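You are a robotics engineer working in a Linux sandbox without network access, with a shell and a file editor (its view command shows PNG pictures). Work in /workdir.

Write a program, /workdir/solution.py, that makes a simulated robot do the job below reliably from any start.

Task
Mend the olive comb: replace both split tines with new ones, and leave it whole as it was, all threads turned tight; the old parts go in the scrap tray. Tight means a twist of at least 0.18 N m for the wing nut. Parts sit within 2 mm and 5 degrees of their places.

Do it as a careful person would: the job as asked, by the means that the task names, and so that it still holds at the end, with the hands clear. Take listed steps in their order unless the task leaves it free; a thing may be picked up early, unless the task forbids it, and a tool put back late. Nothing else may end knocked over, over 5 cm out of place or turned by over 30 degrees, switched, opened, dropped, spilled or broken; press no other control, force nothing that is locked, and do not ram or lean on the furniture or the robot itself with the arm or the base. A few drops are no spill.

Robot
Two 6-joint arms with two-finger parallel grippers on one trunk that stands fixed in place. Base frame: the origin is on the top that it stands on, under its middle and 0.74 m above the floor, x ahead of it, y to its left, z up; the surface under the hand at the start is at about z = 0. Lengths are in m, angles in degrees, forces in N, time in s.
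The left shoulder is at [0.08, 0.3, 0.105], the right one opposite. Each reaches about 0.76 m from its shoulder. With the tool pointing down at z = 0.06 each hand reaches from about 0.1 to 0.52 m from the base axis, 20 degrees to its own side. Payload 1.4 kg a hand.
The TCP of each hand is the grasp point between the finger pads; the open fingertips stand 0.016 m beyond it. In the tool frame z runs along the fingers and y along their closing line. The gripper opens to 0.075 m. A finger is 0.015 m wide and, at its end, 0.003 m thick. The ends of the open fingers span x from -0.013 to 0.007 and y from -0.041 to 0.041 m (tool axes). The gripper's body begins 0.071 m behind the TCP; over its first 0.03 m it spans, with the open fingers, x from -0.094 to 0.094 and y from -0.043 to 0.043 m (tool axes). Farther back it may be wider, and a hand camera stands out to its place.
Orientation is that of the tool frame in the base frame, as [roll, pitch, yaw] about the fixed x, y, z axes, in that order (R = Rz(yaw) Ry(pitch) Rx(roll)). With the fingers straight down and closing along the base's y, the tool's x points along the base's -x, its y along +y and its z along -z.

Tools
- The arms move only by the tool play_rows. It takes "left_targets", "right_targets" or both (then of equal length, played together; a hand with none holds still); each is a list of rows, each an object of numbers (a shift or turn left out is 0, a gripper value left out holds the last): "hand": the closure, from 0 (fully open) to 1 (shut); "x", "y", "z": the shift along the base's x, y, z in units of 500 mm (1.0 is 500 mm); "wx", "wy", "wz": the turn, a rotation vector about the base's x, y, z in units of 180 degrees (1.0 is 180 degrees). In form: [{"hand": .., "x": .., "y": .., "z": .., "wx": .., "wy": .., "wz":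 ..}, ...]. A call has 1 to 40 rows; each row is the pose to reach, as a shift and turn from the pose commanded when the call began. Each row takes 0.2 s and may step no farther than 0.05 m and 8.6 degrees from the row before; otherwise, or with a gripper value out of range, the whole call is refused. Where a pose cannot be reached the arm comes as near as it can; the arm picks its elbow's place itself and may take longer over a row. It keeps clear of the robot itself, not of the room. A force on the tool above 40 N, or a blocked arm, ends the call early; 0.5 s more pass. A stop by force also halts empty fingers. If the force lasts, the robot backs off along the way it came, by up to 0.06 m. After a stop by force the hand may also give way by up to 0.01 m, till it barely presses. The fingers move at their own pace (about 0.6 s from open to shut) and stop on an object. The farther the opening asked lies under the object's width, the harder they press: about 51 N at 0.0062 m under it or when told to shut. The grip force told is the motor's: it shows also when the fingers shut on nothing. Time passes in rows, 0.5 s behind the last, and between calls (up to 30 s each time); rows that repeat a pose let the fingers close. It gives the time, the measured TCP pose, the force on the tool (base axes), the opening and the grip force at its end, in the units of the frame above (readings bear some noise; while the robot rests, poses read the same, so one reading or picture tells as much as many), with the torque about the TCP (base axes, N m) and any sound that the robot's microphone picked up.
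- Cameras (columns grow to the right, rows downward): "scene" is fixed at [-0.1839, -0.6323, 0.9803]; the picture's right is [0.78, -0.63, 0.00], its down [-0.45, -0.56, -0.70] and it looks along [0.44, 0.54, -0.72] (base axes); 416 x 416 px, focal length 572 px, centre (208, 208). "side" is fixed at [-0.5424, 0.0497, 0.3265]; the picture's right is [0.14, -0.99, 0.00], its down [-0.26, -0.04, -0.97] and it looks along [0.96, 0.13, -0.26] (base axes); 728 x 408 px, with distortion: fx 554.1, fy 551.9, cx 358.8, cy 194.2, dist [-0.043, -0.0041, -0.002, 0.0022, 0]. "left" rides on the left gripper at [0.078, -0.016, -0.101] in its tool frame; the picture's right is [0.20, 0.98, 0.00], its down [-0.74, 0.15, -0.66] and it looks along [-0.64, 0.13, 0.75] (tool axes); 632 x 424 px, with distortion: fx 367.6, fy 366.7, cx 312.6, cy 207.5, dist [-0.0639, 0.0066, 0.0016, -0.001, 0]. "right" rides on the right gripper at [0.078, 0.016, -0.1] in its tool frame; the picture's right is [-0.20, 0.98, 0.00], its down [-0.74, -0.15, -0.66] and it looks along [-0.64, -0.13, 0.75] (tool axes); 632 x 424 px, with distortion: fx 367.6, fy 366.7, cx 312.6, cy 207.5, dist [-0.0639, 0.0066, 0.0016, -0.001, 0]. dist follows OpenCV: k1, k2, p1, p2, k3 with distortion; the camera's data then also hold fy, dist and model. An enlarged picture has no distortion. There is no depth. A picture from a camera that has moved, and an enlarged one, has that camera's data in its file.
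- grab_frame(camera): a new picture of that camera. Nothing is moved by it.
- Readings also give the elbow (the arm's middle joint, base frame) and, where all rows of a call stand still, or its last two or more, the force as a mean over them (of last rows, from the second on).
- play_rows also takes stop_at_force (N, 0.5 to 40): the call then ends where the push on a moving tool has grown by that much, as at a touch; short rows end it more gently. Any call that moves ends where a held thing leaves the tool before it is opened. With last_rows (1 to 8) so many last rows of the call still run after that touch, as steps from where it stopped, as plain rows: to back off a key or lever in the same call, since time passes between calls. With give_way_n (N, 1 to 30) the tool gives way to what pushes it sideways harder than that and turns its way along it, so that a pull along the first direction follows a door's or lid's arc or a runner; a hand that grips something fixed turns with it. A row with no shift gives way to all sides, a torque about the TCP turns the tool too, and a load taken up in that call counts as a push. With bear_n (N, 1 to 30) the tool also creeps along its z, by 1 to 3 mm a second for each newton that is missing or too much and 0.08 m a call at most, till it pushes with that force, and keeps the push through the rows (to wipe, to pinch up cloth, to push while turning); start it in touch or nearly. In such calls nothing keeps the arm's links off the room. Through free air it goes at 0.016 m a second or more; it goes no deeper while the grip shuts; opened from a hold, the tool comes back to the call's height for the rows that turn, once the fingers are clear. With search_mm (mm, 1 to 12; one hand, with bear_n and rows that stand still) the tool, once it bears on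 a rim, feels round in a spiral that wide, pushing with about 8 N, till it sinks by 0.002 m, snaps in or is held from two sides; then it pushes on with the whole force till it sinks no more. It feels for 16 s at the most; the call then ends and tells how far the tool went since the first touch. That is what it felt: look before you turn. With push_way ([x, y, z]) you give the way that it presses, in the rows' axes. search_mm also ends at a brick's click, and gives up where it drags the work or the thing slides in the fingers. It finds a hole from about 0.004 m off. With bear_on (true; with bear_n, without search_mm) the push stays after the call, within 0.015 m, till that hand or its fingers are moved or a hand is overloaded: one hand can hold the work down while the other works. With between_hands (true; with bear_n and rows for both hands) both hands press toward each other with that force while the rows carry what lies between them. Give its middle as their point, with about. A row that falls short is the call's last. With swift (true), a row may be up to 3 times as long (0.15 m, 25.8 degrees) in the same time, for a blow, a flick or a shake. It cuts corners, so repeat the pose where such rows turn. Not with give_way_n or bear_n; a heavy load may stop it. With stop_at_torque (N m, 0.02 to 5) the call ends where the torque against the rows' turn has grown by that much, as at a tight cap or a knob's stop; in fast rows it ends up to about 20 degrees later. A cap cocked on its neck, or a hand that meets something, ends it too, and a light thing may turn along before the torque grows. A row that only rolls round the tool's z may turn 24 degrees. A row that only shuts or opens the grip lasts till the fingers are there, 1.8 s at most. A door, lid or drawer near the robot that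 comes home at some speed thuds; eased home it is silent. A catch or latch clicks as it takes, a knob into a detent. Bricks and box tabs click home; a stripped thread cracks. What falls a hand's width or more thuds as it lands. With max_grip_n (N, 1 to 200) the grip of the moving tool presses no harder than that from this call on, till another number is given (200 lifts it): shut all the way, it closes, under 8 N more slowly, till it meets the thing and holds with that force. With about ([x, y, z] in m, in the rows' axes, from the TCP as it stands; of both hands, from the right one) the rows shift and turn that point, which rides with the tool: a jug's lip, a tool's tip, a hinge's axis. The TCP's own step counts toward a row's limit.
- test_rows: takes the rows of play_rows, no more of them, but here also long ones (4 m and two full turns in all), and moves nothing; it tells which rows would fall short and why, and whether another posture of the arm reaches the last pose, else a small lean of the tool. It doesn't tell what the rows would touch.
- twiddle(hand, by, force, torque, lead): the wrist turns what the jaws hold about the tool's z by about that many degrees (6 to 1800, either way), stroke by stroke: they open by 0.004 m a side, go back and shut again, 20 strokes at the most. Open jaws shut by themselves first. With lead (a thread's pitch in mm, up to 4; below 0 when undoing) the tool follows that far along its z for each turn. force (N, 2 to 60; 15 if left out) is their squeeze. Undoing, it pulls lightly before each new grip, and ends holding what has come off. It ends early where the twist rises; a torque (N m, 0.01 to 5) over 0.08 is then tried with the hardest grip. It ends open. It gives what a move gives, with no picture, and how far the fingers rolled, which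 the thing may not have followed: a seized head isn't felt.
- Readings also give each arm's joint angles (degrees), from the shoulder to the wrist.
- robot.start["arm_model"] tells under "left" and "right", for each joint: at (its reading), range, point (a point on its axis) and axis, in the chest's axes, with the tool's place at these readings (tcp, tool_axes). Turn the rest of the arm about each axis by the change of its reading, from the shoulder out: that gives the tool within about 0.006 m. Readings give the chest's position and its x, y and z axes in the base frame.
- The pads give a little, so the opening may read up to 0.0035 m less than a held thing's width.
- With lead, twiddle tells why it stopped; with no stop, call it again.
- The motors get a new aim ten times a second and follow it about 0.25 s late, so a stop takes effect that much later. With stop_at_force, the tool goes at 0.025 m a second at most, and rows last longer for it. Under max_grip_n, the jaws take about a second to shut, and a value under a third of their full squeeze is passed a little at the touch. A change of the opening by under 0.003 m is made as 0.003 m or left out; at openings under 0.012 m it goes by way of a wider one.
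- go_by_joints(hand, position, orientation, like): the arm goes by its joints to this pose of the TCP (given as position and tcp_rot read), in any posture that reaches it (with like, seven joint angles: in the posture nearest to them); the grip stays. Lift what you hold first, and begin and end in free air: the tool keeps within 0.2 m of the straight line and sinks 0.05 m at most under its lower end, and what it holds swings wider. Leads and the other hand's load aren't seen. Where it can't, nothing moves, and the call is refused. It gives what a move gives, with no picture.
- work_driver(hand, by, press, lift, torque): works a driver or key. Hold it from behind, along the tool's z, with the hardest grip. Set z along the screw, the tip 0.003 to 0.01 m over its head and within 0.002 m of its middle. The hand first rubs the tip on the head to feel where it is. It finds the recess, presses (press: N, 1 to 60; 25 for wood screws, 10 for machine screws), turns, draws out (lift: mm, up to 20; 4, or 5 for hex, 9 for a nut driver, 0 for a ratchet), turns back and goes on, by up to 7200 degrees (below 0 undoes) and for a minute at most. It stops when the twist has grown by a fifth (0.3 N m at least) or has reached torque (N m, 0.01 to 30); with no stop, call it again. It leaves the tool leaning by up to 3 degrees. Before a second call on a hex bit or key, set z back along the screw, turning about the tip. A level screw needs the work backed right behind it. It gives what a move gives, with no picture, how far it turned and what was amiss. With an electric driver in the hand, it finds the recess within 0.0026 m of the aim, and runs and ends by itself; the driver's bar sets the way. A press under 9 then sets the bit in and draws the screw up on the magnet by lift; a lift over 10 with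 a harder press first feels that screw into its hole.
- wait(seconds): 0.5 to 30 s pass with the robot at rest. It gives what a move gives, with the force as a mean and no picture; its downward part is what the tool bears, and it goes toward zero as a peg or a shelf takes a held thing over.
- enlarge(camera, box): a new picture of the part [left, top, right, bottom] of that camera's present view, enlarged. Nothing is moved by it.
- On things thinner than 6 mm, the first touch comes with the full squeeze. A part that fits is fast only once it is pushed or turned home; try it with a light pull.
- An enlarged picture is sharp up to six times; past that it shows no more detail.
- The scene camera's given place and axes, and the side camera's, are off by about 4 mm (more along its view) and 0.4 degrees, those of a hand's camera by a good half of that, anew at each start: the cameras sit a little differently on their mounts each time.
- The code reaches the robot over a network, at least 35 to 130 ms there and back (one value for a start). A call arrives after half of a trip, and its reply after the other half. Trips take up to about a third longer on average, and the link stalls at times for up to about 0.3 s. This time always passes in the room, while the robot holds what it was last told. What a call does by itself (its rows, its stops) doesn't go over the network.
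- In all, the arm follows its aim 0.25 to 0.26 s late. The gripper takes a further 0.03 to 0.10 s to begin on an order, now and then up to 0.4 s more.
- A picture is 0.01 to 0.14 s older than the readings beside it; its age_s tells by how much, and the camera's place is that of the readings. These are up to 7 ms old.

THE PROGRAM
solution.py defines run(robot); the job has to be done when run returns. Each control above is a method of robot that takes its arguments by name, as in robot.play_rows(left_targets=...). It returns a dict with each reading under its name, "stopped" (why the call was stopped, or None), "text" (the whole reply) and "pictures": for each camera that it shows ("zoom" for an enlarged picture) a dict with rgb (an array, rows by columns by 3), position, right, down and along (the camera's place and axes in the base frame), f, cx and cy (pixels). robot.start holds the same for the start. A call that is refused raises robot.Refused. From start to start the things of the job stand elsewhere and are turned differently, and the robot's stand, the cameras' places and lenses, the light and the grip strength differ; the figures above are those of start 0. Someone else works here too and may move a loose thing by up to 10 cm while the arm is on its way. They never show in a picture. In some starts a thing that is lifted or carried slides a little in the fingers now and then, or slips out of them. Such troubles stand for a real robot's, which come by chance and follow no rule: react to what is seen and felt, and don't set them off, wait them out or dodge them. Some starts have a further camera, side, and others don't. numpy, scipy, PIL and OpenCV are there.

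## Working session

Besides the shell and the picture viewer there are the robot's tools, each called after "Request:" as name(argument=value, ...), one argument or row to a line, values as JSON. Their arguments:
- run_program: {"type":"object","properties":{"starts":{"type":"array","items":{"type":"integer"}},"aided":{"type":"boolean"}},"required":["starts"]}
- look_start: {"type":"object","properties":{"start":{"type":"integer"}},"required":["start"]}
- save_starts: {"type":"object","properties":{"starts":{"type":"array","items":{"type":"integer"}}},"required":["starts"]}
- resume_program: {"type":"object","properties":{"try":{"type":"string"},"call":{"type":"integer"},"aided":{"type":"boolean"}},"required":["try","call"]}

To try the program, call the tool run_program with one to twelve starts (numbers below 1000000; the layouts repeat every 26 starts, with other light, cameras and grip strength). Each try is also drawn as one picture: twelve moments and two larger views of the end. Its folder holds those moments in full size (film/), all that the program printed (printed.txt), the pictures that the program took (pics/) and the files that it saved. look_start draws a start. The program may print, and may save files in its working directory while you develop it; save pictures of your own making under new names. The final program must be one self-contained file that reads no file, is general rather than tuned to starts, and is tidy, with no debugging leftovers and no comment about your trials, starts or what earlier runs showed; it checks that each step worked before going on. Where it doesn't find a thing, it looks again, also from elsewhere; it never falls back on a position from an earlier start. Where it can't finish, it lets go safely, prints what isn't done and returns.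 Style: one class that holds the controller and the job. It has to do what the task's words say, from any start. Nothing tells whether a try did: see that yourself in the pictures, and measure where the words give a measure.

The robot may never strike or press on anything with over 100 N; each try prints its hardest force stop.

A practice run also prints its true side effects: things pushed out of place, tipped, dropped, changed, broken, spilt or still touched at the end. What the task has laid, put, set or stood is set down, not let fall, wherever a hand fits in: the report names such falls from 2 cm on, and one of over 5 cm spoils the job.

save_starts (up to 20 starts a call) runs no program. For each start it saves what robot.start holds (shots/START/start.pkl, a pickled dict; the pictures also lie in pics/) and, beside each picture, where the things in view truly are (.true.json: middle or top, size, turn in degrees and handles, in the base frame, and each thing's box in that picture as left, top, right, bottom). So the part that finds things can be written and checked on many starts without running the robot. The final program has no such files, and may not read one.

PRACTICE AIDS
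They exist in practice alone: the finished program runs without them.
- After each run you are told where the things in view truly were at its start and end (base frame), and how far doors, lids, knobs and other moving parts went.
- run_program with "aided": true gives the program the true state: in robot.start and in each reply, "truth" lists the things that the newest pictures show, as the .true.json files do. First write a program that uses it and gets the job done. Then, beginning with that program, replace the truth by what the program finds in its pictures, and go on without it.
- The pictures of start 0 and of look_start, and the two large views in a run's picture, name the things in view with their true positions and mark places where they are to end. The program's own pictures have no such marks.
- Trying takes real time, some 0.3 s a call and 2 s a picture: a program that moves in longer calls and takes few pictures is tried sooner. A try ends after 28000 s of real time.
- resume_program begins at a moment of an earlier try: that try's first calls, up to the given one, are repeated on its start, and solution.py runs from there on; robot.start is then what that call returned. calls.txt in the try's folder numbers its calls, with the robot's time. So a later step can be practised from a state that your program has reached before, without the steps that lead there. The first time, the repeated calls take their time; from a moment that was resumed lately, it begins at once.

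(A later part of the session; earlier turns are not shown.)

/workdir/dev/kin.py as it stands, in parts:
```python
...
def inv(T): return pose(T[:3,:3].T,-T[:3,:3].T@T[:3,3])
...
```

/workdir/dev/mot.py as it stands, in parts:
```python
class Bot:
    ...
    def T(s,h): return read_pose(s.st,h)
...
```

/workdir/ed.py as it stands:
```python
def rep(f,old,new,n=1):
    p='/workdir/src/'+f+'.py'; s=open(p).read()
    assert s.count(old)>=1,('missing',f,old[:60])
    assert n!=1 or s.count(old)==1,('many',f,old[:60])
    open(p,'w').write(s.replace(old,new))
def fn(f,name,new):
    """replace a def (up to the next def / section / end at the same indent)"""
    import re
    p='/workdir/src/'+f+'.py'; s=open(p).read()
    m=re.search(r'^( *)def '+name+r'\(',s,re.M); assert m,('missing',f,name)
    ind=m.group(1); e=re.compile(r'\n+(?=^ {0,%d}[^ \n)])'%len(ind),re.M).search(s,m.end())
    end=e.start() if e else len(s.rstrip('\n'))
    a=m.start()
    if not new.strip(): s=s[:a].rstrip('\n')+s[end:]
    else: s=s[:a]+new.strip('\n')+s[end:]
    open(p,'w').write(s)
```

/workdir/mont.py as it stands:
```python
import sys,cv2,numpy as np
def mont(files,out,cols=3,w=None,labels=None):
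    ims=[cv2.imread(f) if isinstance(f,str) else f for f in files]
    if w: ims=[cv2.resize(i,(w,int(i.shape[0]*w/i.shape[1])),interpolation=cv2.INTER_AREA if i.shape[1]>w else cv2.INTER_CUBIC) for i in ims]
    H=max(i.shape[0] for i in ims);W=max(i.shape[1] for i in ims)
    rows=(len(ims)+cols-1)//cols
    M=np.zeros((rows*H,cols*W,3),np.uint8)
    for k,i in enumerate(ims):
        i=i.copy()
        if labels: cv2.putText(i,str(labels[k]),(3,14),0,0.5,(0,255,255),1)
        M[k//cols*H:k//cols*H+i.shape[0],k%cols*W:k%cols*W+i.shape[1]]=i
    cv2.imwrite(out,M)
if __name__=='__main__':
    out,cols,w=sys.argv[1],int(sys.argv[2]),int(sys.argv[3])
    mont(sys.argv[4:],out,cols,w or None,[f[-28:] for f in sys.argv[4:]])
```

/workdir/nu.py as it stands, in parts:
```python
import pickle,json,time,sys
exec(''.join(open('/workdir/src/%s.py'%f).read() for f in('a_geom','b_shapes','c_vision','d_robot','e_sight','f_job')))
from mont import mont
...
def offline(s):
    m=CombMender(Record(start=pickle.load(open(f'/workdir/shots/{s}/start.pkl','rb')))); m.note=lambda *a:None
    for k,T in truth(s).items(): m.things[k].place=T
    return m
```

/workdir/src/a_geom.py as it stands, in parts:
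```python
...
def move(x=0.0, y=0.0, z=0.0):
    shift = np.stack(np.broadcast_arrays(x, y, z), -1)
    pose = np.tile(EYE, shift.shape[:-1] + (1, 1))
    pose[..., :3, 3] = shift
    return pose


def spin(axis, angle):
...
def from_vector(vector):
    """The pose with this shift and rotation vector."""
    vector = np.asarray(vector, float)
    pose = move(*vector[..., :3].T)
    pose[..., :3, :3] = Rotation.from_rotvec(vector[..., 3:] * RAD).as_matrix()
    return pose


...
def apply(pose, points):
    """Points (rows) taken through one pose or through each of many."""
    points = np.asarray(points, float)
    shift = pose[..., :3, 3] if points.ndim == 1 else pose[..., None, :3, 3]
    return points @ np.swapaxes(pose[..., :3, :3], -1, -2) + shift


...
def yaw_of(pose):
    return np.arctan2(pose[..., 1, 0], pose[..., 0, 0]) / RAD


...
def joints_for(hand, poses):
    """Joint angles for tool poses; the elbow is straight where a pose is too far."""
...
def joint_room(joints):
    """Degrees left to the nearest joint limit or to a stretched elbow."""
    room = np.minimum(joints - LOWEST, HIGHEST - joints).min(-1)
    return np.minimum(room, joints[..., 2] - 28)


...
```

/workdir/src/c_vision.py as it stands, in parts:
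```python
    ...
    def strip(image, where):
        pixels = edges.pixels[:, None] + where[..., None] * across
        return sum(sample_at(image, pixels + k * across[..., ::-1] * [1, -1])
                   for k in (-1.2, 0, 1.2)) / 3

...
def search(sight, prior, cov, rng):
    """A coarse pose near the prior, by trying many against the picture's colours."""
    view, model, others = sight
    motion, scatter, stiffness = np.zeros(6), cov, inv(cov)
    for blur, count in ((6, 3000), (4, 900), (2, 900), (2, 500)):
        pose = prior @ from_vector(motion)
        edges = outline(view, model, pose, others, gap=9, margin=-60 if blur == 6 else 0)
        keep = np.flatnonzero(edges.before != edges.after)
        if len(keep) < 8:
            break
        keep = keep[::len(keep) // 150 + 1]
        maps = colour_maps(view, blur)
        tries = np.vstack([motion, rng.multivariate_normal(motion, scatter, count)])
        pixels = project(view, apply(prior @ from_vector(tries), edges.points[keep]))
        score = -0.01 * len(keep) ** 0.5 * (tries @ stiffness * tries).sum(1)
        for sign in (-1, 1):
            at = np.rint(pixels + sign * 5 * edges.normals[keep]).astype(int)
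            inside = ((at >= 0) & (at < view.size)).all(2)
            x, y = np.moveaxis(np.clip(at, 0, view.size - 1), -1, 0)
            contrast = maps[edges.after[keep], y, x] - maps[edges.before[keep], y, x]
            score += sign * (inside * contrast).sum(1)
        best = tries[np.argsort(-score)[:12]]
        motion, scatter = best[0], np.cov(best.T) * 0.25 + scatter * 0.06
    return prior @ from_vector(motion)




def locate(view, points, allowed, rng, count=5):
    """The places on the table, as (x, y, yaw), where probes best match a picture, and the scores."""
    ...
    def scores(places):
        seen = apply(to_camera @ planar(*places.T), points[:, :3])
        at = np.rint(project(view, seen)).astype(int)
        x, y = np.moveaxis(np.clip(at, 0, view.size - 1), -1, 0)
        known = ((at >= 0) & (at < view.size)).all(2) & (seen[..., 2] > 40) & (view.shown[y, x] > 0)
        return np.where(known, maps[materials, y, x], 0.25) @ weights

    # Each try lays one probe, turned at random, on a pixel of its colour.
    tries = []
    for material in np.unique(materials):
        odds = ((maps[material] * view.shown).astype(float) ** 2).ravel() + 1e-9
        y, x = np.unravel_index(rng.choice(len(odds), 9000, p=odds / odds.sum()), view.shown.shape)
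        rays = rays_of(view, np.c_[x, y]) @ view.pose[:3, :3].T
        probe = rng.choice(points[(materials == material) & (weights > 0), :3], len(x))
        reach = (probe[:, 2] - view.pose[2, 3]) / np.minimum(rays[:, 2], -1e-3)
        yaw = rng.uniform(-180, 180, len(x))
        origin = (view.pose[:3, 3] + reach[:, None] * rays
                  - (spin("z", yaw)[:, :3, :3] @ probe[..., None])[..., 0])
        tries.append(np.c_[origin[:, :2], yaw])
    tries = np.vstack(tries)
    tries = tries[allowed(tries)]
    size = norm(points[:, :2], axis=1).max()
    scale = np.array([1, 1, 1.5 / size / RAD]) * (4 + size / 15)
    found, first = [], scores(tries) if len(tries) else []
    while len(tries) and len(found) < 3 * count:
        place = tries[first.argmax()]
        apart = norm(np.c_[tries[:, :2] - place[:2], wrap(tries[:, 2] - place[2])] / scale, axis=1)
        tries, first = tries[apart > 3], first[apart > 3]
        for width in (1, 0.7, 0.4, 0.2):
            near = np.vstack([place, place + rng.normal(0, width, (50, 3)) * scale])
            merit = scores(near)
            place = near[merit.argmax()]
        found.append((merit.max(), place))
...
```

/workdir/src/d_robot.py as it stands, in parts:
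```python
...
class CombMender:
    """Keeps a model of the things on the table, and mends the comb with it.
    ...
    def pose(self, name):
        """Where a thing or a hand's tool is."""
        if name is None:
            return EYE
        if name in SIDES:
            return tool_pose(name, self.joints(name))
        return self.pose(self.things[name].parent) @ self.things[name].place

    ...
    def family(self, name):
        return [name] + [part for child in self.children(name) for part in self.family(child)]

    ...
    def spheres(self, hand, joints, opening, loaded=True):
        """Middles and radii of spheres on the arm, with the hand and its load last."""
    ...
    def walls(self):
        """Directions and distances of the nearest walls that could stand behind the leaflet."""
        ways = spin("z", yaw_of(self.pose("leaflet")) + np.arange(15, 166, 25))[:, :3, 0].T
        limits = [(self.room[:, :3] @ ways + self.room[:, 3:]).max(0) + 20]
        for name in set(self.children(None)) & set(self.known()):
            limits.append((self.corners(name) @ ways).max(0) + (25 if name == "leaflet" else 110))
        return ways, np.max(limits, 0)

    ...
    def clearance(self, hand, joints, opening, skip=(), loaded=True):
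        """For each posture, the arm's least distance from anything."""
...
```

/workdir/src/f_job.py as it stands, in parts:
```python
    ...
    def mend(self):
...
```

```bash
cd /workdir && cat /tmp/m1.txt | tail -4 | cut -c1-200; pkill -f mock.py; ls runs | tail -5; head -5 runs/009_start24/calls.txt | cut -c1-200; ls runs/009_start24 | head -20; d=$(ls runs | tail -1); head -3 runs/$d/calls.txt | cut -c1-200; cat mk.sh
```

```text
The comb is mended.
8 slide[-23.  -3.   3.] l6:2.6 l18:3.4 l/0 l/4 l/5 l/4 l/3 l/0 l6:2.6 l/0 l6:2.6 l18:3.4 l/0 l18:3.4 sim 613 cpu 13
The comb is mended.
9 l6:5.8 l18:2.9 l/0 l/4 l/4 l/4 l/3 l/0 l6:5.8 l/0 l6:5.8 l18:2.9 l/0 l18:2.9 sim 604 cpu 10
016_start24
017_start24
018_start24
019_start24
020_start24
1 1.0 s go_by_joints
2 2.2 s play_rows
3 2.2 s enlarge
4 3.2 s play_rows
5 3.3 s enlarge
atnut.pkl
calls.txt
film
film.png
log.pkl
log.txt
pics
printed.txt
solution.py
1 0.1 s enlarge
2 0.2 s enlarge
3 0.2 s enlarge
cat dev/kin.py dev/vis.py dev/shapes.py dev/mot.py dev/mot2.py dev/$1.py > solution.py
```

```bash
cd /workdir && cat > devtail.py <<'E'

import pickle, os, time, base64, zlib, traceback
class Counted:
    def __init__(s, robot, n):
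        s.robot, s.n, s.start, s.Refused, s.t, s.last, s.log = robot, n, robot.start, robot.Refused, robot.start["time_s"], None, []
    def __getattr__(s, k):
        def call(**a):
            s.n += 1
            r = s.last = getattr(s.robot, k)(**a); s.t = r.get("time_s", s.t)
            s.log.append((s.n, k, a, {q: v for q, v in r.items() if q != "pictures"}))
            if r.get("stopped") or any(w in r.get("text", "") for w in ("leant", "sound", "thud", "out of reach", "left the")):
                s.dev.note("TEXT", r.get("stopped"), r["text"][:200].replace("\n", " | "))
            return r
        return call
class Dev(CombMender):
    KEEP = ("things", "arms", "lenses", "whites", "orange", "split", "lost", "home", "leaflet_doubt", "room", "rng")
    def __init__(s, robot):
        s.logf = open("log.txt", "w"); os.makedirs("k", exist_ok=True); s.view = None; s.skip = None; s.cpu = time.process_time()
        np.set_printoptions(precision=2, suppress=True, linewidth=200)
        saved = pickle.loads(zlib.decompress(base64.b64decode(SAVED))) if SAVED else None
        robot = Counted(robot, saved["n"] if saved else 0); robot.dev = s
        if saved:
            now = robot.start; robot.start = dict(now, pictures=saved["lenses"])
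        CombMender.__init__(s, robot)
        if saved:
            s.skip = saved.pop("title"); saved.pop("n"); s.__dict__.update(saved)
    def note(s, *a):
        print("%d %.0f" % (s.robot.n, s.robot.t), *a, file=s.logf, flush=True)
    def flush(s):
        v = s.view
        if v is not None:
            im = np.clip(v.image[..., ::-1], 0, 255).astype(np.uint8)
            for P, w in getattr(v, "marks", [])[-2:]:
                for p, t in zip(P * 16, w):
                    cv2.circle(im, (int(p[0]), int(p[1])), 14, (255, 255, 0) if t > .4 else (255, 0, 255), -1, cv2.LINE_AA, 4)
            cv2.imwrite("k/%04d.jpg" % v.n, im)
    def keep(s, view):
        s.flush(); s.view = view; view.n = s.robot.n
        pic = s.robot.last["pictures"]["zoom"]
        pickle.dump(dict(things=s.things, arms=s.arms, state={k: v for k, v in s.state.items() if k != "pictures"}, camera=view.camera, white=view.white, truth=s.robot.last.get("truth"),
                         pic=dict(pic, rgb=cv2.imencode(".jpg", pic["rgb"], [1, 97, cv2.IMWRITE_JPEG_SAMPLING_FACTOR, cv2.IMWRITE_JPEG_SAMPLING_FACTOR_444])[1])), open("k/%04d.pkl" % view.n, "wb"))
    def checkpoint(s, title):
        if s.skip:
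            if s.skip != title:
                return True
            s.skip = None
        s.note("=====", title, "cpu %.0f" % (time.process_time() - s.cpu))
        d = {k: v for k, v in s.__dict__.items() if k not in ("robot", "state", "logf", "view", "skip", "cpu")}
        d["lenses"] = {k: dict(v, rgb=v["rgb"] * 0) for k, v in s.lenses.items()}
        pickle.dump(dict(d, title=title, n=s.robot.n), open("k/cp%04d.pkl" % s.robot.n, "wb"))
        if STOP and title.startswith(STOP):
            raise KeyboardInterrupt
    def recover(s, *a):
        s.note("TROUBLE", traceback.format_exc().strip().split("\n")[-1], [l.split()[-1] for l in traceback.format_exc().split("\n") if ", in " in l])
        s.troubles = getattr(s, "troubles", 0) + 1
        if s.troubles > TROUBLES:
            raise KeyboardInterrupt
        return CombMender.recover(s, *a)
def run(robot):
    m = Dev(robot)
    try:
        m.mend()
    except KeyboardInterrupt:
        print("stopped for study")
    except Exception:
        m.note(traceback.format_exc()); print(traceback.format_exc()[-300:])
    m.note("===== end"); m.flush(); pickle.dump(m.robot.log, open("calls.pkl", "wb"))
E
cat > build.py <<'E'
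"""build.py [final] [stop=TITLE] [troubles=N] [resume=RUN:CALL] [extra=file]"""
import sys,re,base64,zlib,glob
o=dict((a.split('=',1)+[1])[:2] for a in sys.argv[1:])
parts=[open(f).read().strip('\n') for f in sorted(glob.glob('/workdir/src/?_*.py'))]
src=''
for p in parts: src+=('' if not src else '\n\n' if p.startswith(' ') else '\n\n\n')+p
src+='\n'
if 'final' in o:
    src=''.join(l for l in src.splitlines(True) if '# DEV' not in l)
else:
    saved=''
    if 'resume' in o:
        r,c=o['resume'].split(':'); d,=glob.glob(f'/workdir/runs/{r}*'); saved=base64.b64encode(zlib.compress(open(f'{d}/k/cp{int(c):04d}.pkl','rb').read())).decode(); print('resume',d.split('/')[-1],c)
    src+=f"\nSAVED={saved!r}\nSTOP={o.get('stop','')!r}\nTROUBLES={o.get('troubles',0)}\n"+open('/workdir/devtail.py').read()
    if 'extra' in o: src+=open(o['extra']).read()
compile(src,'solution.py','exec'); open('/workdir/solution.py','w').write(src); print(len(src.splitlines()),'lines')
E
cat > e1.py <<'E'
from ed import *
rep('c_vision','''    return prior @ from_vector(motion)




def''','''    return prior @ from_vector(motion)


def''')
E
python3 e1.py; python3 build.py "stop=set the comb"
```

```text
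1831 lines
```

Request:
run_program(
  starts=[24,4,15,3],
  aided=true,
)

```text
start 24: the program did not end by itself; ended at 11 s after 12 calls; force stops 0; side effects: none; picture: runs/021_start24/film.png
truly, at the start (base frame, m): olive comb middle [0.272, 0.194, 0.026], turned -101.0 degrees; tine middle [0.295, 0.31, 0.058], turned -101.0 degrees; tine middle [0.594, 0.417, 0.054], turned -135.0 degrees; tine middle [0.286, 0.263, 0.058], turned -101.0 degrees; tine middle [0.281, 0.239, 0.058], turned -101.0 degrees; tine middle [0.559, 0.382, 0.054], turned -135.0 degrees; tine middle [0.272, 0.192, 0.058], turned -101.0 degrees; keeper bar middle [0.284, 0.251, 0.036], turned -101.0 degrees; wing nut middle [0.304, 0.354, 0.053], turned -101.0 degrees; wing nut middle [0.263, 0.148, 0.053], turned -101.0 degrees; split tine middle [0.291, 0.286, 0.058], turned -101.0 degrees; split tine middle [0.277, 0.216, 0.058], turned -101.0 degrees; scrap tray top [0.203, -0.137, 0.004], turned -136.0 degrees; scrap tray middle [0.203, -0.137, 0.014], turned -136.0 degrees; leaflet middle [0.587, 0.087, 0.133], turned -122.0 degrees
truly, at the end (base frame, m): olive comb middle [0.272, 0.194, 0.026], turned -101.0 degrees; tine middle [0.295, 0.31, 0.058], turned -101.0 degrees; tine middle [0.594, 0.417, 0.054], turned -135.0 degrees; tine middle [0.286, 0.263, 0.058], turned -101.0 degrees; tine middle [0.281, 0.239, 0.058], turned -101.0 degrees; tine middle [0.559, 0.382, 0.054], turned -135.0 degrees; tine middle [0.272, 0.192, 0.058], turned -101.0 degrees; keeper bar middle [0.284, 0.251, 0.036], turned -101.0 degrees; wing nut middle [0.304, 0.354, 0.053], turned -101.0 degrees; wing nut middle [0.263, 0.148, 0.053], turned -101.0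 degrees; split tine middle [0.291, 0.286, 0.058], turned -101.0 degrees; split tine middle [0.277, 0.216, 0.058], turned -101.0 degrees; scrap tray top [0.203, -0.137, 0.004], turned -136.0 degrees; scrap tray middle [0.203, -0.137, 0.014], turned -136.0 degrees; leaflet middle [0.587, 0.087, 0.133], turned -122.0 degrees

start 4: the program ran to its end; ended at 33 s after 22 calls; force stops 0; side effects: none; picture: runs/021_start4/film.png
truly, at the start (base frame, m): olive comb middle [0.329, 0.002, 0.026], turned -93.0 degrees; tine middle [0.336, 0.119, 0.058], turned -93.0 degrees; tine middle [0.275, 0.265, 0.054], turned -90.0 degrees; tine middle [0.333, 0.072, 0.058], turned -93.0 degrees; tine middle [0.331, 0.048, 0.058], turned -93.0 degrees; tine middle [0.275, 0.215, 0.054], turned -90.0 degrees; tine middle [0.329, 0.0, 0.058], turned -93.0 degrees; keeper bar middle [0.332, 0.06, 0.036], turned -93.0 degrees; wing nut middle [0.338, 0.164, 0.053], turned -93.0 degrees; wing nut middle [0.326, -0.045, 0.053], turned -93.0 degrees; split tine middle [0.334, 0.096, 0.058], turned -93.0 degrees; split tine middle [0.33, 0.024, 0.058], turned -93.0 degrees; scrap tray top [0.35, -0.386, 0.004], turned -85.0 degrees; scrap tray middle [0.35, -0.386, 0.014], turned -85.0 degrees; leaflet middle [0.554, -0.053, 0.133], turned -102.0 degrees
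truly, at the end (base frame, m): olive comb middle [0.329, 0.002, 0.026], turned -93.0 degrees; tine middle [0.336, 0.119, 0.058], turned -93.0 degrees; tine middle [0.275, 0.265, 0.054], turned -90.0 degrees; tine middle [0.333, 0.072, 0.058], turned -93.0 degrees; tine middle [0.331, 0.048, 0.058], turned -93.0 degrees; tine middle [0.275, 0.215, 0.054], turned -90.0 degrees; tine middle [0.329, 0.0, 0.058], turned -93.0 degrees; keeper bar middle [0.332, 0.06, 0.036], turned -93.0 degrees; wing nut middle [0.338, 0.164, 0.053], turned -93.0 degrees; wing nut middle [0.326, -0.045, 0.053], turned -93.0 degrees; split tine middle [0.334, 0.096, 0.058], turned -93.0 degrees; split tine middle [0.33, 0.024, 0.058], turned -93.0 degrees; scrap tray top [0.35, -0.386, 0.004], turned -85.0 degrees; scrap tray middle [0.35, -0.386, 0.014], turned -85.0 degrees; leaflet middle [0.554, -0.053, 0.133], turned -102.0 degrees
stopped for study

start 15: the program ran to its end; ended at 31 s after 22 calls; force stops 0; side effects: none; picture: runs/021_start15/film.png
truly, at the start (base frame, m): olive comb middle [0.32, -0.154, 0.026], turned -19.0 degrees; tine middle [0.208, -0.116, 0.058], turned -19.0 degrees; tine middle [0.235, -0.025, 0.054], turned 0.0 degrees; tine middle [0.254, -0.131, 0.058], turned -19.0 degrees; tine middle [0.276, -0.139, 0.058], turned -19.0 degrees; tine middle [0.285, -0.025, 0.054], turned 0.0 degrees; tine middle [0.322, -0.155, 0.058], turned -19.0 degrees; keeper bar middle [0.265, -0.135, 0.036], turned -19.0 degrees; wing nut middle [0.166, -0.101, 0.053], turned -19.0 degrees; wing nut middle [0.364, -0.169, 0.053], turned -19.0 degrees; split tine middle [0.231, -0.124, 0.058], turned -19.0 degrees; split tine middle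 [0.299, -0.147, 0.058], turned -19.0 degrees; scrap tray top [0.562, 0.035, 0.004], turned 105.0 degrees; leaflet middle [0.641, 0.298, 0.133], turned 3.0 degrees; scrap tray middle [0.562, 0.035, 0.014], turned 105.0 degrees
truly, at the end (base frame, m): olive comb middle [0.32, -0.154, 0.026], turned -19.0 degrees; tine middle [0.208, -0.116, 0.058], turned -19.0 degrees; tine middle [0.235, -0.025, 0.054], turned 0.0 degrees; tine middle [0.254, -0.131, 0.058], turned -19.0 degrees; tine middle [0.276, -0.139, 0.058], turned -19.0 degrees; tine middle [0.285, -0.025, 0.054], turned 0.0 degrees; tine middle [0.322, -0.155, 0.058], turned -19.0 degrees; keeper bar middle [0.265, -0.135, 0.036], turned -19.0 degrees; wing nut middle [0.166, -0.101, 0.053], turned -19.0 degrees; wing nut middle [0.364, -0.169, 0.053], turned -19.0 degrees; split tine middle [0.231, -0.124, 0.058], turned -19.0 degrees; split tine middle [0.299, -0.147, 0.058], turned -19.0 degrees; scrap tray top [0.562, 0.035, 0.004], turned 105.0 degrees; scrap tray middle [0.562, 0.035, 0.014], turned 105.0 degrees
stopped for study

start 3: the program did not end by itself; ended at 0 s after 2 calls; force stops 0; side effects: none; picture: runs/021_start3/film.png
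truly, at the start (base frame, m): olive comb middle [0.321, 0.122, 0.026], turned -159.0 degrees; tine middle [0.43, 0.165, 0.058], turned -159.0 degrees; tine middle [0.523, 0.346, 0.054], turned -135.0 degrees; tine middle [0.386, 0.147, 0.058], turned -159.0 degrees; tine middle [0.363, 0.138, 0.058], turned -159.0 degrees; tine middle [0.488, 0.311, 0.054], turned -135.0 degrees; tine middle [0.319, 0.121, 0.058], turned -159.0 degrees; keeper bar middle [0.375, 0.143, 0.036], turned -159.0 degrees; wing nut middle [0.472, 0.181, 0.053], turned -159.0 degrees; wing nut middle [0.277, 0.104, 0.053], turned -159.0 degrees; split tine middle [0.408, 0.156, 0.058], turned -159.0 degrees; split tine middle [0.341, 0.13, 0.058], turned -159.0 degrees; scrap tray top [0.142, -0.107, 0.004], turned -134.0 degrees; scrap tray middle [0.142, -0.107, 0.014], turned -134.0 degrees; leaflet middle [0.545, -0.081, 0.133], turned -130.0 degrees
truly, at the end (base frame, m): olive comb middle [0.321, 0.122, 0.026], turned -159.0 degrees; tine middle [0.43, 0.165, 0.058], turned -159.0 degrees; tine middle [0.523, 0.346, 0.054], turned -135.0 degrees; tine middle [0.386, 0.147, 0.058], turned -159.0 degrees; tine middle [0.363, 0.138, 0.058], turned -159.0 degrees; tine middle [0.488, 0.311, 0.054], turned -135.0 degrees; tine middle [0.319, 0.121, 0.058], turned -159.0 degrees; keeper bar middle [0.375, 0.143, 0.036], turned -159.0 degrees; wing nut middle [0.472, 0.181, 0.053], turned -159.0 degrees; wing nut middle [0.277, 0.104, 0.053], turned -159.0 degrees; split tine middle [0.408, 0.156, 0.058], turned -159.0 degrees; split tine middle [0.341, 0.13, 0.058], turned -159.0 degrees; scrap tray top [0.142, -0.107, 0.004], turned -134.0 degrees; scrap tray middle [0.142, -0.107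, 0.014], turned -134.0 degrees; leaflet middle [0.545, -0.081, 0.133], turned -130.0 degrees
```

```bash
cd /workdir/runs && for s in 24 3 4 15; do echo "--- $s"; cat 021_start$s/printed.txt | tail -5; cut -c1-170 021_start$s/log.txt; done; ls 021_start3 021_start3/k
```

```text
--- 24
0 0 ===== find the parts cpu 0
1 0 spot scene leaflet 0.83 [ 586.   92. -121.]
2 0 match scene leaflet q 0.66 n 223 [ 5.   5.2  0.  -0.1  0.1 -1.1] False
2 0 spot scene leaflet 0.62 [ 606.   69. -114.]
2 0 spot scene comb 0.33 [ 286.  249. -101.]
3 0 match scene comb q 0.75 n 413 [-0.7 -1.2 -0.   0.   0.  -0.1] False
3 0 spot scene comb 0.20 [287. 246.  78.]
3 0 spot scene block 0.19 [592. 394.  76.]
3 0 spot scene tray 0.90 [ 217. -144. -136.]
4 0 match scene tray q 0.52 n 224 [ 5.2  0.6 -0.1 -0.   0.1 -0.5] False
4 0 spot scene tray 0.90 [ 216. -146.   44.]
5 0 spot side block 0.65 [569. 408.  49.]
6 0 match side block q 0.65 n 412 [-6.3 -8.   0.2  0.2  0.3 -5.1] False
6 0 spot side block 0.65 [ 569.  406. -134.]
11 11 fingers q 0.71 [ 0.  0.  0.  0. -0.  0.] [-0.37 -0.03 -6.35  0.08 -0.06 -0.08]
--- 3
0 0 ===== find the parts cpu 0
1 0 spot scene leaflet 0.92 [ 546.  -72. -129.]
2 0 match scene leaflet q 0.70 n 250 [11.9  5.4  0.1 -0.2 -0.  -1.4] False
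2 0 spot scene leaflet 0.61 [ 492. -143. -129.]
--- 4
stopped for study
0 0 ===== find the parts cpu 0
1 0 spot scene leaflet 0.85 [ 551.  -46. -107.]
2 0 match scene leaflet q 0.60 n 148 [ 7.9 11.3  0.1 -0.1 -0.   4.2] False
2 0 spot scene leaflet 0.47 [631.  85.  -7.]
2 0 spot scene comb 0.48 [335.  55. -93.]
3 0 match scene comb q 0.73 n 489 [-0.1  0.1  0.1  0.  -0.1 -0.4] False
3 0 spot scene comb 0.32 [335.  55.  87.]
3 0 spot scene block 0.64 [276. 236. -92.]
4 0 match scene block q 0.51 n 291 [ 0.2  0.2 -0.  -0.1 -0.   1.7] False
4 0 spot scene block 0.64 [276. 236.  86.]
4 0 spot scene tray 0.54 [ 349. -379.   93.]
5 0 match scene tray q 0.51 n 219 [ 1.8 -2.1 -0.1 -0.  -0.4  1.8] False
5 0 spot scene tray 0.53 [ 347. -378.  -88.]
10 11 fingers q 0.71 [ 0.  0.  0.  0. -0.  0.] [ 0.81 -0.14 -4.07  0.06  0.04  0.06]
11 11 spot left comb 0.43 [329.  58. -94.]
11 11 match left comb q 0.81 n 550 [ 0.8  1.2  1.7  0.6 -0.2 -0.1] False
11 11 spot left comb 0.38 [330.  61.  86.]
11 11 match left comb q 0.81 n 550 [-0. -0.  0. -0. -0.  0.] False
11 11 offsets 1 [ 0.    0.12  0.12  0.19  0.24 -0.19  0.    0.   -0.    0.    0.    0.   -0.7  -2.19  0.05] cost 0.0 0.1
13 16 fingers q 0.64 [ 0.  0.  0.  0. -0.  0.] [ 0.6  -0.1  -4.02  0.08  0.12  0.07]
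14 16 spot left comb 0.47 [332.  56. -94.]
14 16 match left comb q 0.74 n 634 [-2.9  0.5 -0.1  0.5  0.1  1.1] False
14 16 spot left comb 0.36 [331.  60.  86.]
14 16 match left comb q 0.74 n 634 [ 0.   0.  -0.1  0.  -0.  -0. ] False
14 16 offsets 2 [ 0.    0.68 -0.24  0.44 -0.07 -0.02  0.02  0.    0.01  0.01  0.06  0.    0.93 -2.07 -0.24] cost 1.6 1.1
16 24 fingers q 0.59 [ 0.  0.  0.  0. -0.  0.] [ 0.36 -0.12 -3.99  0.08  0.21  0.06]
17 24 spot left comb 0.49 [330.  57. -94.]
17 24 match left comb q 0.75 n 775 [-1.  -0.3  0.   0.   0.3  0.5] False
17 24 spot left comb 0.33 [329.  56.  87.]
17 24 match left comb q 0.75 n 775 [-0.  0.  0.  0.  0.  0.] False
17 24 offsets 3 [-0.    0.53 -0.08  0.33 -0.07 -0.21  0.02  0.    0.01  0.01  0.05  0.   -0.07 -0.11  0.15] cost 1.8 1.3
19 29 fingers q 0.57 [ 0.  0.  0.  0. -0.  0.] [ 0.36 -0.09 -3.87  0.11  0.22  0.06]
20 29 spot left comb 0.43 [329.  60. -93.]
20 29 match left comb q 0.74 n 660 [ 0.2  1.  -0.4 -0.1  0.3 -0.2] False
20 29 spot left comb 0.28 [330.  61.  86.]
20 29 match left comb q 0.74 n 660 [ 0. -0. -0. -0.  0.  0.] False
20 29 offsets 4 [ 0.    0.55 -0.11  0.28 -0.03 -0.26  0.01  0.    0.01  0.01  0.04  0.01  1.38  0.27  0.13] cost 3.0 1.5
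22 33 spot left comb 0.50 [328.  58. -93.]
22 33 match left comb q 0.74 n 709 [-0.2  1.7  0.2 -0.   0.2 -0.3] False
22 33 spot left comb 0.34 [330.  60.  85.]
22 33 match left comb q 0.74 n 709 [ 0.  0. -0. -0. -0.  0.] False
22 33 offsets 5 [-0.    0.51 -0.06  0.22 -0.03 -0.29  0.01  0.    0.01  0.01  0.04  0.01  0.23  0.42  0.13] cost 3.6 1.7
22 33 orange [('tine 1', 47, 0.93), ('tine 2', 53, 0.0), ('tine 3', 55, 0.89), ('tine 4', 54, 0.89), ('tine 5', 45, 0.0), ('tine 6', 42, 0.9)]
22 33 ===== set the comb within reach cpu 19
22 33 ===== end
--- 15
stopped for study
0 0 ===== find the parts cpu 0
1 0 spot scene leaflet 0.77 [664. 305.  -1.]
2 0 match scene leaflet q 0.68 n 203 [-11.3   5.    0.   -0.   -0.1   3.7] False
2 0 spot scene leaflet 0.50 [689. 411.  -1.]
2 0 spot scene comb 0.26 [ 273. -126.  -18.]
3 0 match scene comb q 0.71 n 581 [-0.   0.6 -0.1  0.3 -0.2 -0.7] False
3 0 spot scene comb 0.25 [ 272. -125.  161.]
3 0 spot scene block 0.51 [272. -20.  -1.]
4 0 match scene block q 0.63 n 436 [-3.1  3.3 -0.1 -0.2 -0.1  0.1] False
4 0 spot scene block 0.50 [ 272.  -22. -181.]
4 0 spot scene tray 0.73 [570.  40. -78.]
5 0 match scene tray q 0.70 n 288 [-3.1  1.4 -0.   0.1 -0.1  2.1] False
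5 0 spot scene tray 0.72 [570.  38. 104.]
10 11 fingers q 0.51 [ 0. -0.  0. -0. -0.  0.] [-0.2   1.44  3.88 -0.04 -0.02  0.09]
11 11 spot left comb 0.35 [ 266. -132.  -16.]
11 11 match left comb q 0.68 n 614 [-4.1 -2.  -3.1  0.1  2.4 -2.3] False
11 11 spot left comb 0.23 [ 223. -116.  165.]
11 11 match left comb q 0.68 n 614 [-0.  -0.3 -0.2 -0.3  0.   0. ] False
11 11 offsets 1 [-0.   -0.65 -0.54 -0.62  0.73  0.59  0.   -0.    0.   -0.    0.01 -0.01  9.05  0.84 -0.2 ] cost 0.3 0.4
13 16 fingers q 0.48 [ 0. -0.  0. -0. -0.  0.] [-0.19  1.58  3.87  0.01 -0.03  0.09]
14 16 spot left comb 0.35 [ 277. -132.  -17.]
14 16 match left comb q 0.72 n 609 [ 1.3 -4.3  0.3  0.   0.2  0.2] False
14 16 spot left comb 0.21 [ 277. -130.  164.]
14 16 match left comb q 0.72 n 607 [ 0.   0.1  0.1  0.2  0.  -0. ] False
14 16 offsets 2 [ 0.   -1.42  1.46 -2.32 -0.11  0.34  0.03  0.    0.03  0.01  0.1   0.   -8.7  -1.04 -0.75] cost 7.4 1.6
16 21 fingers q 0.41 [ 0. -0.  0. -0. -0.  0.] [-0.16  1.59  3.88  0.02 -0.04  0.11]
17 21 spot left comb 0.38 [ 271. -131.  -18.]
17 21 match left comb q 0.68 n 633 [-2.2 -4.1  0.3  0.1  0.3 -0.3] False
17 21 spot left comb 0.25 [ 271. -131.  164.]
17 21 match left comb q 0.68 n 633 [-0.   0.  -0.   0.1  0.  -0. ] False
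17 21 offsets 3 [-0.   -1.32  1.41 -2.28 -0.21  0.58  0.02 -0.    0.03  0.01  0.07 -0.01  0.4  -0.3  -0.06] cost 7.6 1.8
19 26 fingers q 0.42 [ 0. -0.  0. -0. -0.  0.] [-0.12  1.56  3.92  0.01 -0.05  0.11]
20 26 spot left comb 0.30 [ 270. -134.  -18.]
20 26 match left comb q 0.70 n 603 [-2.6 -2.7  1.4 -0.1 -0.  -0.2] False
20 26 spot left comb 0.19 [ 222. -121.  164.]
20 26 match left comb q 0.70 n 602 [-0.  0. -0.  0.  0.  0.] False
20 26 offsets 4 [-0.   -1.38  1.6  -2.46 -0.22  0.54  0.02 -0.    0.02  0.01  0.06  0.    0.34  1.    0.17] cost 9.4 1.6
22 30 spot left comb 0.33 [ 268. -135.  -17.]
22 30 match left comb q 0.69 n 657 [-1.2 -0.8  1.1 -0.  -0.  -1.3] False
22 30 spot left comb 0.19 [ 268. -135.  162.]
22 30 match left comb q 0.69 n 658 [0. 0. 0. 0. 0. 0.] False
22 30 offsets 5 [ 0.   -1.47  1.79 -2.35 -0.27  0.76  0.02 -0.    0.01  0.01  0.06  0.   -1.43  0.73 -0.17] cost 10.1 1.8
22 30 orange [('tine 1', 60, 0.37), ('tine 2', 59, 0.0), ('tine 3', 59, 0.37), ('tine 4', 58, 0.34), ('tine 5', 51, 0.0), ('tine 6', 50, 0.46)]
22 30 ===== set the comb within reach cpu 19
22 30 ===== end
021_start3:
calls.txt
film
film.png
k
log.txt
pics
printed.txt
solution.py

021_start3/k:
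0001.jpg
0001.pkl
0002.pkl
cp0000.pkl
```

```bash
cd /workdir && free -m; cat /sys/fs/cgroup/memory.max 2>/dev/null; python3 - <<'E'
from nu import *
d=pickle.load(open('runs/021_start4/k/0022.pkl','rb')); print(json.dumps(d['truth'])[:1500])
for r in ('021_start4','021_start15'):
    d=pickle.load(open(f'runs/{r}/k/cp0022.pkl','rb'))
    for k in ('comb','block','tray','leaflet'): T=d['things'][k].place; print(k,T[:3,3],yaw_of(T))
E
python3 mont.py v/a.png 4 474 runs/021_start15/k/00{02,03,04,05,10,11,13,14,16,17,20,22}.jpg
```

```text
               total        used        free      shared  buff/cache   available
Mem:            3984         290        3670          13         241        3694
Swap:              0           0           0
[{"name": "olive comb", "centre": [0.329, 0.002, 0.026], "size": [0.36, 0.048, 0.051], "yaw": -93.0, "tilt": 0, "foot_top_z": [0.0, 0.051]}, {"name": "tine", "centre": [0.336, 0.119, 0.058], "size": [0.017, 0.017, 0.092], "yaw": -93.0, "tilt": 0, "foot_top_z": [0.012, 0.104]}, {"name": "tine", "centre": [0.275, 0.265, 0.054], "size": [0.017, 0.017, 0.092], "yaw": -90.0, "tilt": 0, "foot_top_z": [0.008, 0.1]}, {"name": "tine", "centre": [0.333, 0.072, 0.058], "size": [0.017, 0.017, 0.092], "yaw": -93.0, "tilt": 0, "foot_top_z": [0.012, 0.104]}, {"name": "tine", "centre": [0.331, 0.048, 0.058], "size": [0.017, 0.017, 0.092], "yaw": -93.0, "tilt": 0, "foot_top_z": [0.012, 0.104]}, {"name": "tine", "centre": [0.275, 0.215, 0.054], "size": [0.017, 0.017, 0.092], "yaw": -90.0, "tilt": 0, "foot_top_z": [0.008, 0.1]}, {"name": "tine", "centre": [0.329, 0.0, 0.058], "size": [0.017, 0.017, 0.092], "yaw": -93.0, "tilt": 0, "foot_top_z": [0.012, 0.104]}, {"name": "keeper bar", "centre": [0.332, 0.06, 0.036], "size": [0.24, 0.034, 0.012], "yaw":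 -93.0, "tilt": 0, "foot_top_z": [0.03, 0.042]}, {"name": "wing nut", "centre": [0.338, 0.164, 0.053], "size": [0.04, 0.017, 0.022], "yaw": -93.0, "tilt": 0, "foot_top_z": [0.042, 0.064]}, {"name": "wing nut", "centre": [0.326, -0.045, 0.053], "size": [0.04, 0.017, 0.022], "yaw": -93.0, "tilt": 0, "foot_top_z": [0.042, 0.064]}, {"name": "split tine", "centre": [0.334, 0.096, 0.058], "size": [0.017, 0.017, 0.092], "yaw": -93.0, "tilt": 0, "foot_top_
comb [329.91  58.14   0.  ] -93.55694834067098
block [275.88 236.27   0.  ] -90.10001125779193
tray [ 351.08 -376.99    0.  ] 94.50349011179564
leaflet [559.72 -56.86   0.  ] -102.39077417538567
comb [ 265.67 -134.54    0.  ] -18.154131599277537
block [268.93 -17.09   0.  ] -0.484263449473576
tray [570.48  43.47   0.  ] -75.45432419827983
leaflet [652.3 310.1   0. ] 3.005120775358121
```

View /workdir/v/a.png

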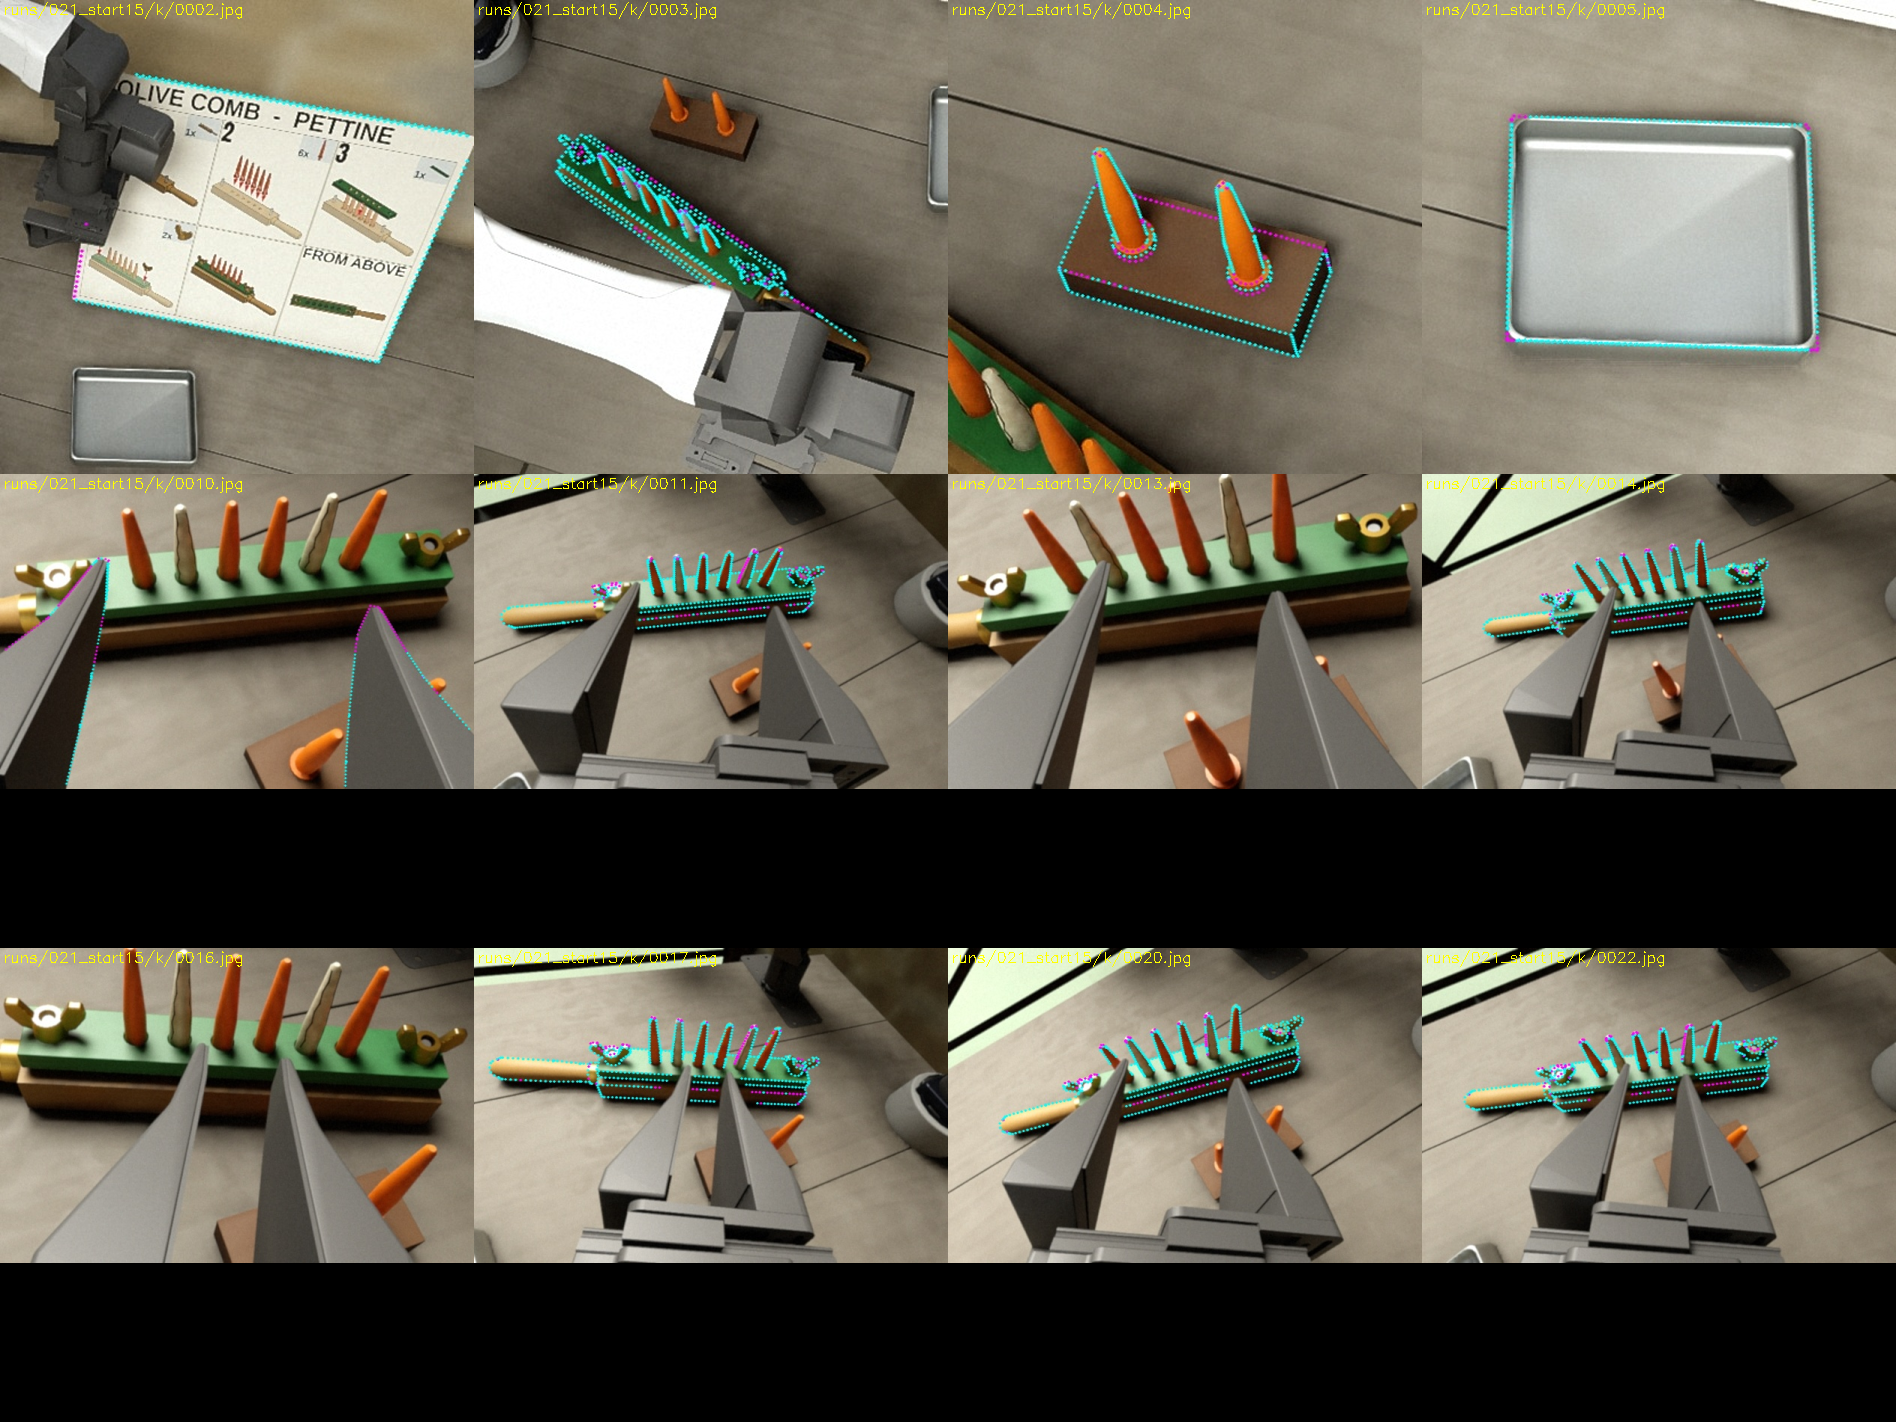

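```bash
cd /workdir && cat > e1.py <<'E'
from ed import *
rep('c_vision','''    found, first = [], scores(tries) if len(tries) else []
''','''    found, first = [], np.concatenate([scores(part) for part in np.array_split(tries, 60)])
''')
rep('c_vision','rng.choice(len(odds), 9000, p','rng.choice(len(odds), 6000, p')
E
python3 e1.py; cat > t8.py <<'E'
from nu import *
for s in (18,21):
    m=offline(s); hand='left'; m.park=None
    target=apply(m.pose('comb'),[0,0,40])
    for farthest in (300,450,650):
        heading, slope, away, roll = m.rng.uniform([0, 28, 190, -25], [360, 62, farthest, 25], (2500, 4)).T
        poses = (move(*target) @ spin("z", heading) @ spin("x", -90 - slope) @ move(z=-away) @ spin("z", roll) @ spin("x", -8) @ inv(m.arms[hand].mount))
        q=joints_for(hand,poses); ok=joint_room(q)>1.5; c=m.clearance(hand,q[ok],75)
        print(s,farthest,ok.sum(),(c>25).sum(),(c>15).sum(),((c>25)&(poses[ok,2,3]>125)).sum())
E
OMP_NUM_THREADS=1 python3 t8.py; OMP_NUM_THREADS=1 timeout 200 python3 mock.py 18 21 19 v
```

```text
18 300 316 1 8 0
18 450 119 1 4 0
18 650 93 0 4 0
21 300 306 0 1 0
21 450 113 0 1 0
21 650 94 0 1 0
Trouble: the left camera cannot be brought to look
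5
Trouble: the left camera cannot be brought to look
5
Trouble: the left camera cannot be brought to look
5
Not done: find the parts, and all that follows.
18 sim 14 cpu 3
Trouble: the left camera cannot be brought to look
5
Trouble: the left camera cannot be brought to look
5
Trouble: the left camera cannot be brought to look
5
Not done: find the parts, and all that follows.
21 sim 6 cpu 2
   orange [('tine 2', 1, 0.0), ('tine 5', 1, 0.0), ('tine 1', 1, 1.0)]
   strokes first nut right 18 -102.0 least 2.2
Trouble: no way to put the first nut in place
4
Trouble: no way to put the first nut in place
4
Trouble: no way to put the first nut in place
4
Not done: take off the first nut, and all that follows.
19 r18:2.2 sim 128 cpu 3
```

```bash
cd /workdir && cat > t8.py <<'E'
from nu import *
for s in (18,21,24):
    m=offline(s); hand='left'
    target=apply(m.pose('comb'),[0,0,40])
    heading, slope, away, roll = m.rng.uniform([0, 28, 190, -25], [360, 62, 300, 25], (2500, 4)).T
    poses = (move(*target) @ spin("z", heading) @ spin("x", -90 - slope) @ move(z=-away) @ spin("z", roll) @ spin("x", -8) @ inv(m.arms[hand].mount))
    q=joints_for(hand,poses); ok=joint_room(q)>1.5; q=q[ok]; P=poses[ok]
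    pts,r=m.spheres(hand,q,75); ways,lim=m.walls(); big=r>8
    wall=(lim-pts[:,3:][:,big[3:]]@ways-r[3:][big[3:],None]).min(1)
    print(s,'z',np.percentile(P[:,2,3],[5,50,95]),'wall ok',(wall>25).mean(0))
    m.walls=lambda:(ways,lim+1000); c=m.clearance(hand,q,75); print(' nowall',(c>25).mean(), (c[P[:,2,3]>100]>25).mean())
    for n in ('leaflet','comb','block'): print('  skip',n,(m.clearance(hand,q,75,m.family(n))>25).mean())
E
OMP_NUM_THREADS=1 python3 t8.py
```

```text
18 z [ 69.05  89.74 112.57] wall ok [1. 1. 1. 1. 1. 1. 1.]
 nowall 0.0031645569620253164 0.014492753623188406
  skip leaflet 0.0031645569620253164
  skip comb 0.028481012658227847
  skip block 0.0031645569620253164
21 z [ 69.47  90.21 111.91] wall ok [1. 1. 1. 1. 1. 1. 1.]
 nowall 0.0 0.0
  skip leaflet 0.0
  skip comb 0.032679738562091505
  skip block 0.0
24 z [ 70.17  94.33 126.59] wall ok [1. 1. 1. 1. 1. 1. 1.]
 nowall 0.014705882352941176 0.03870967741935484
  skip leaflet 0.014705882352941176
  skip comb 0.09803921568627451
  skip block 0.014705882352941176
```

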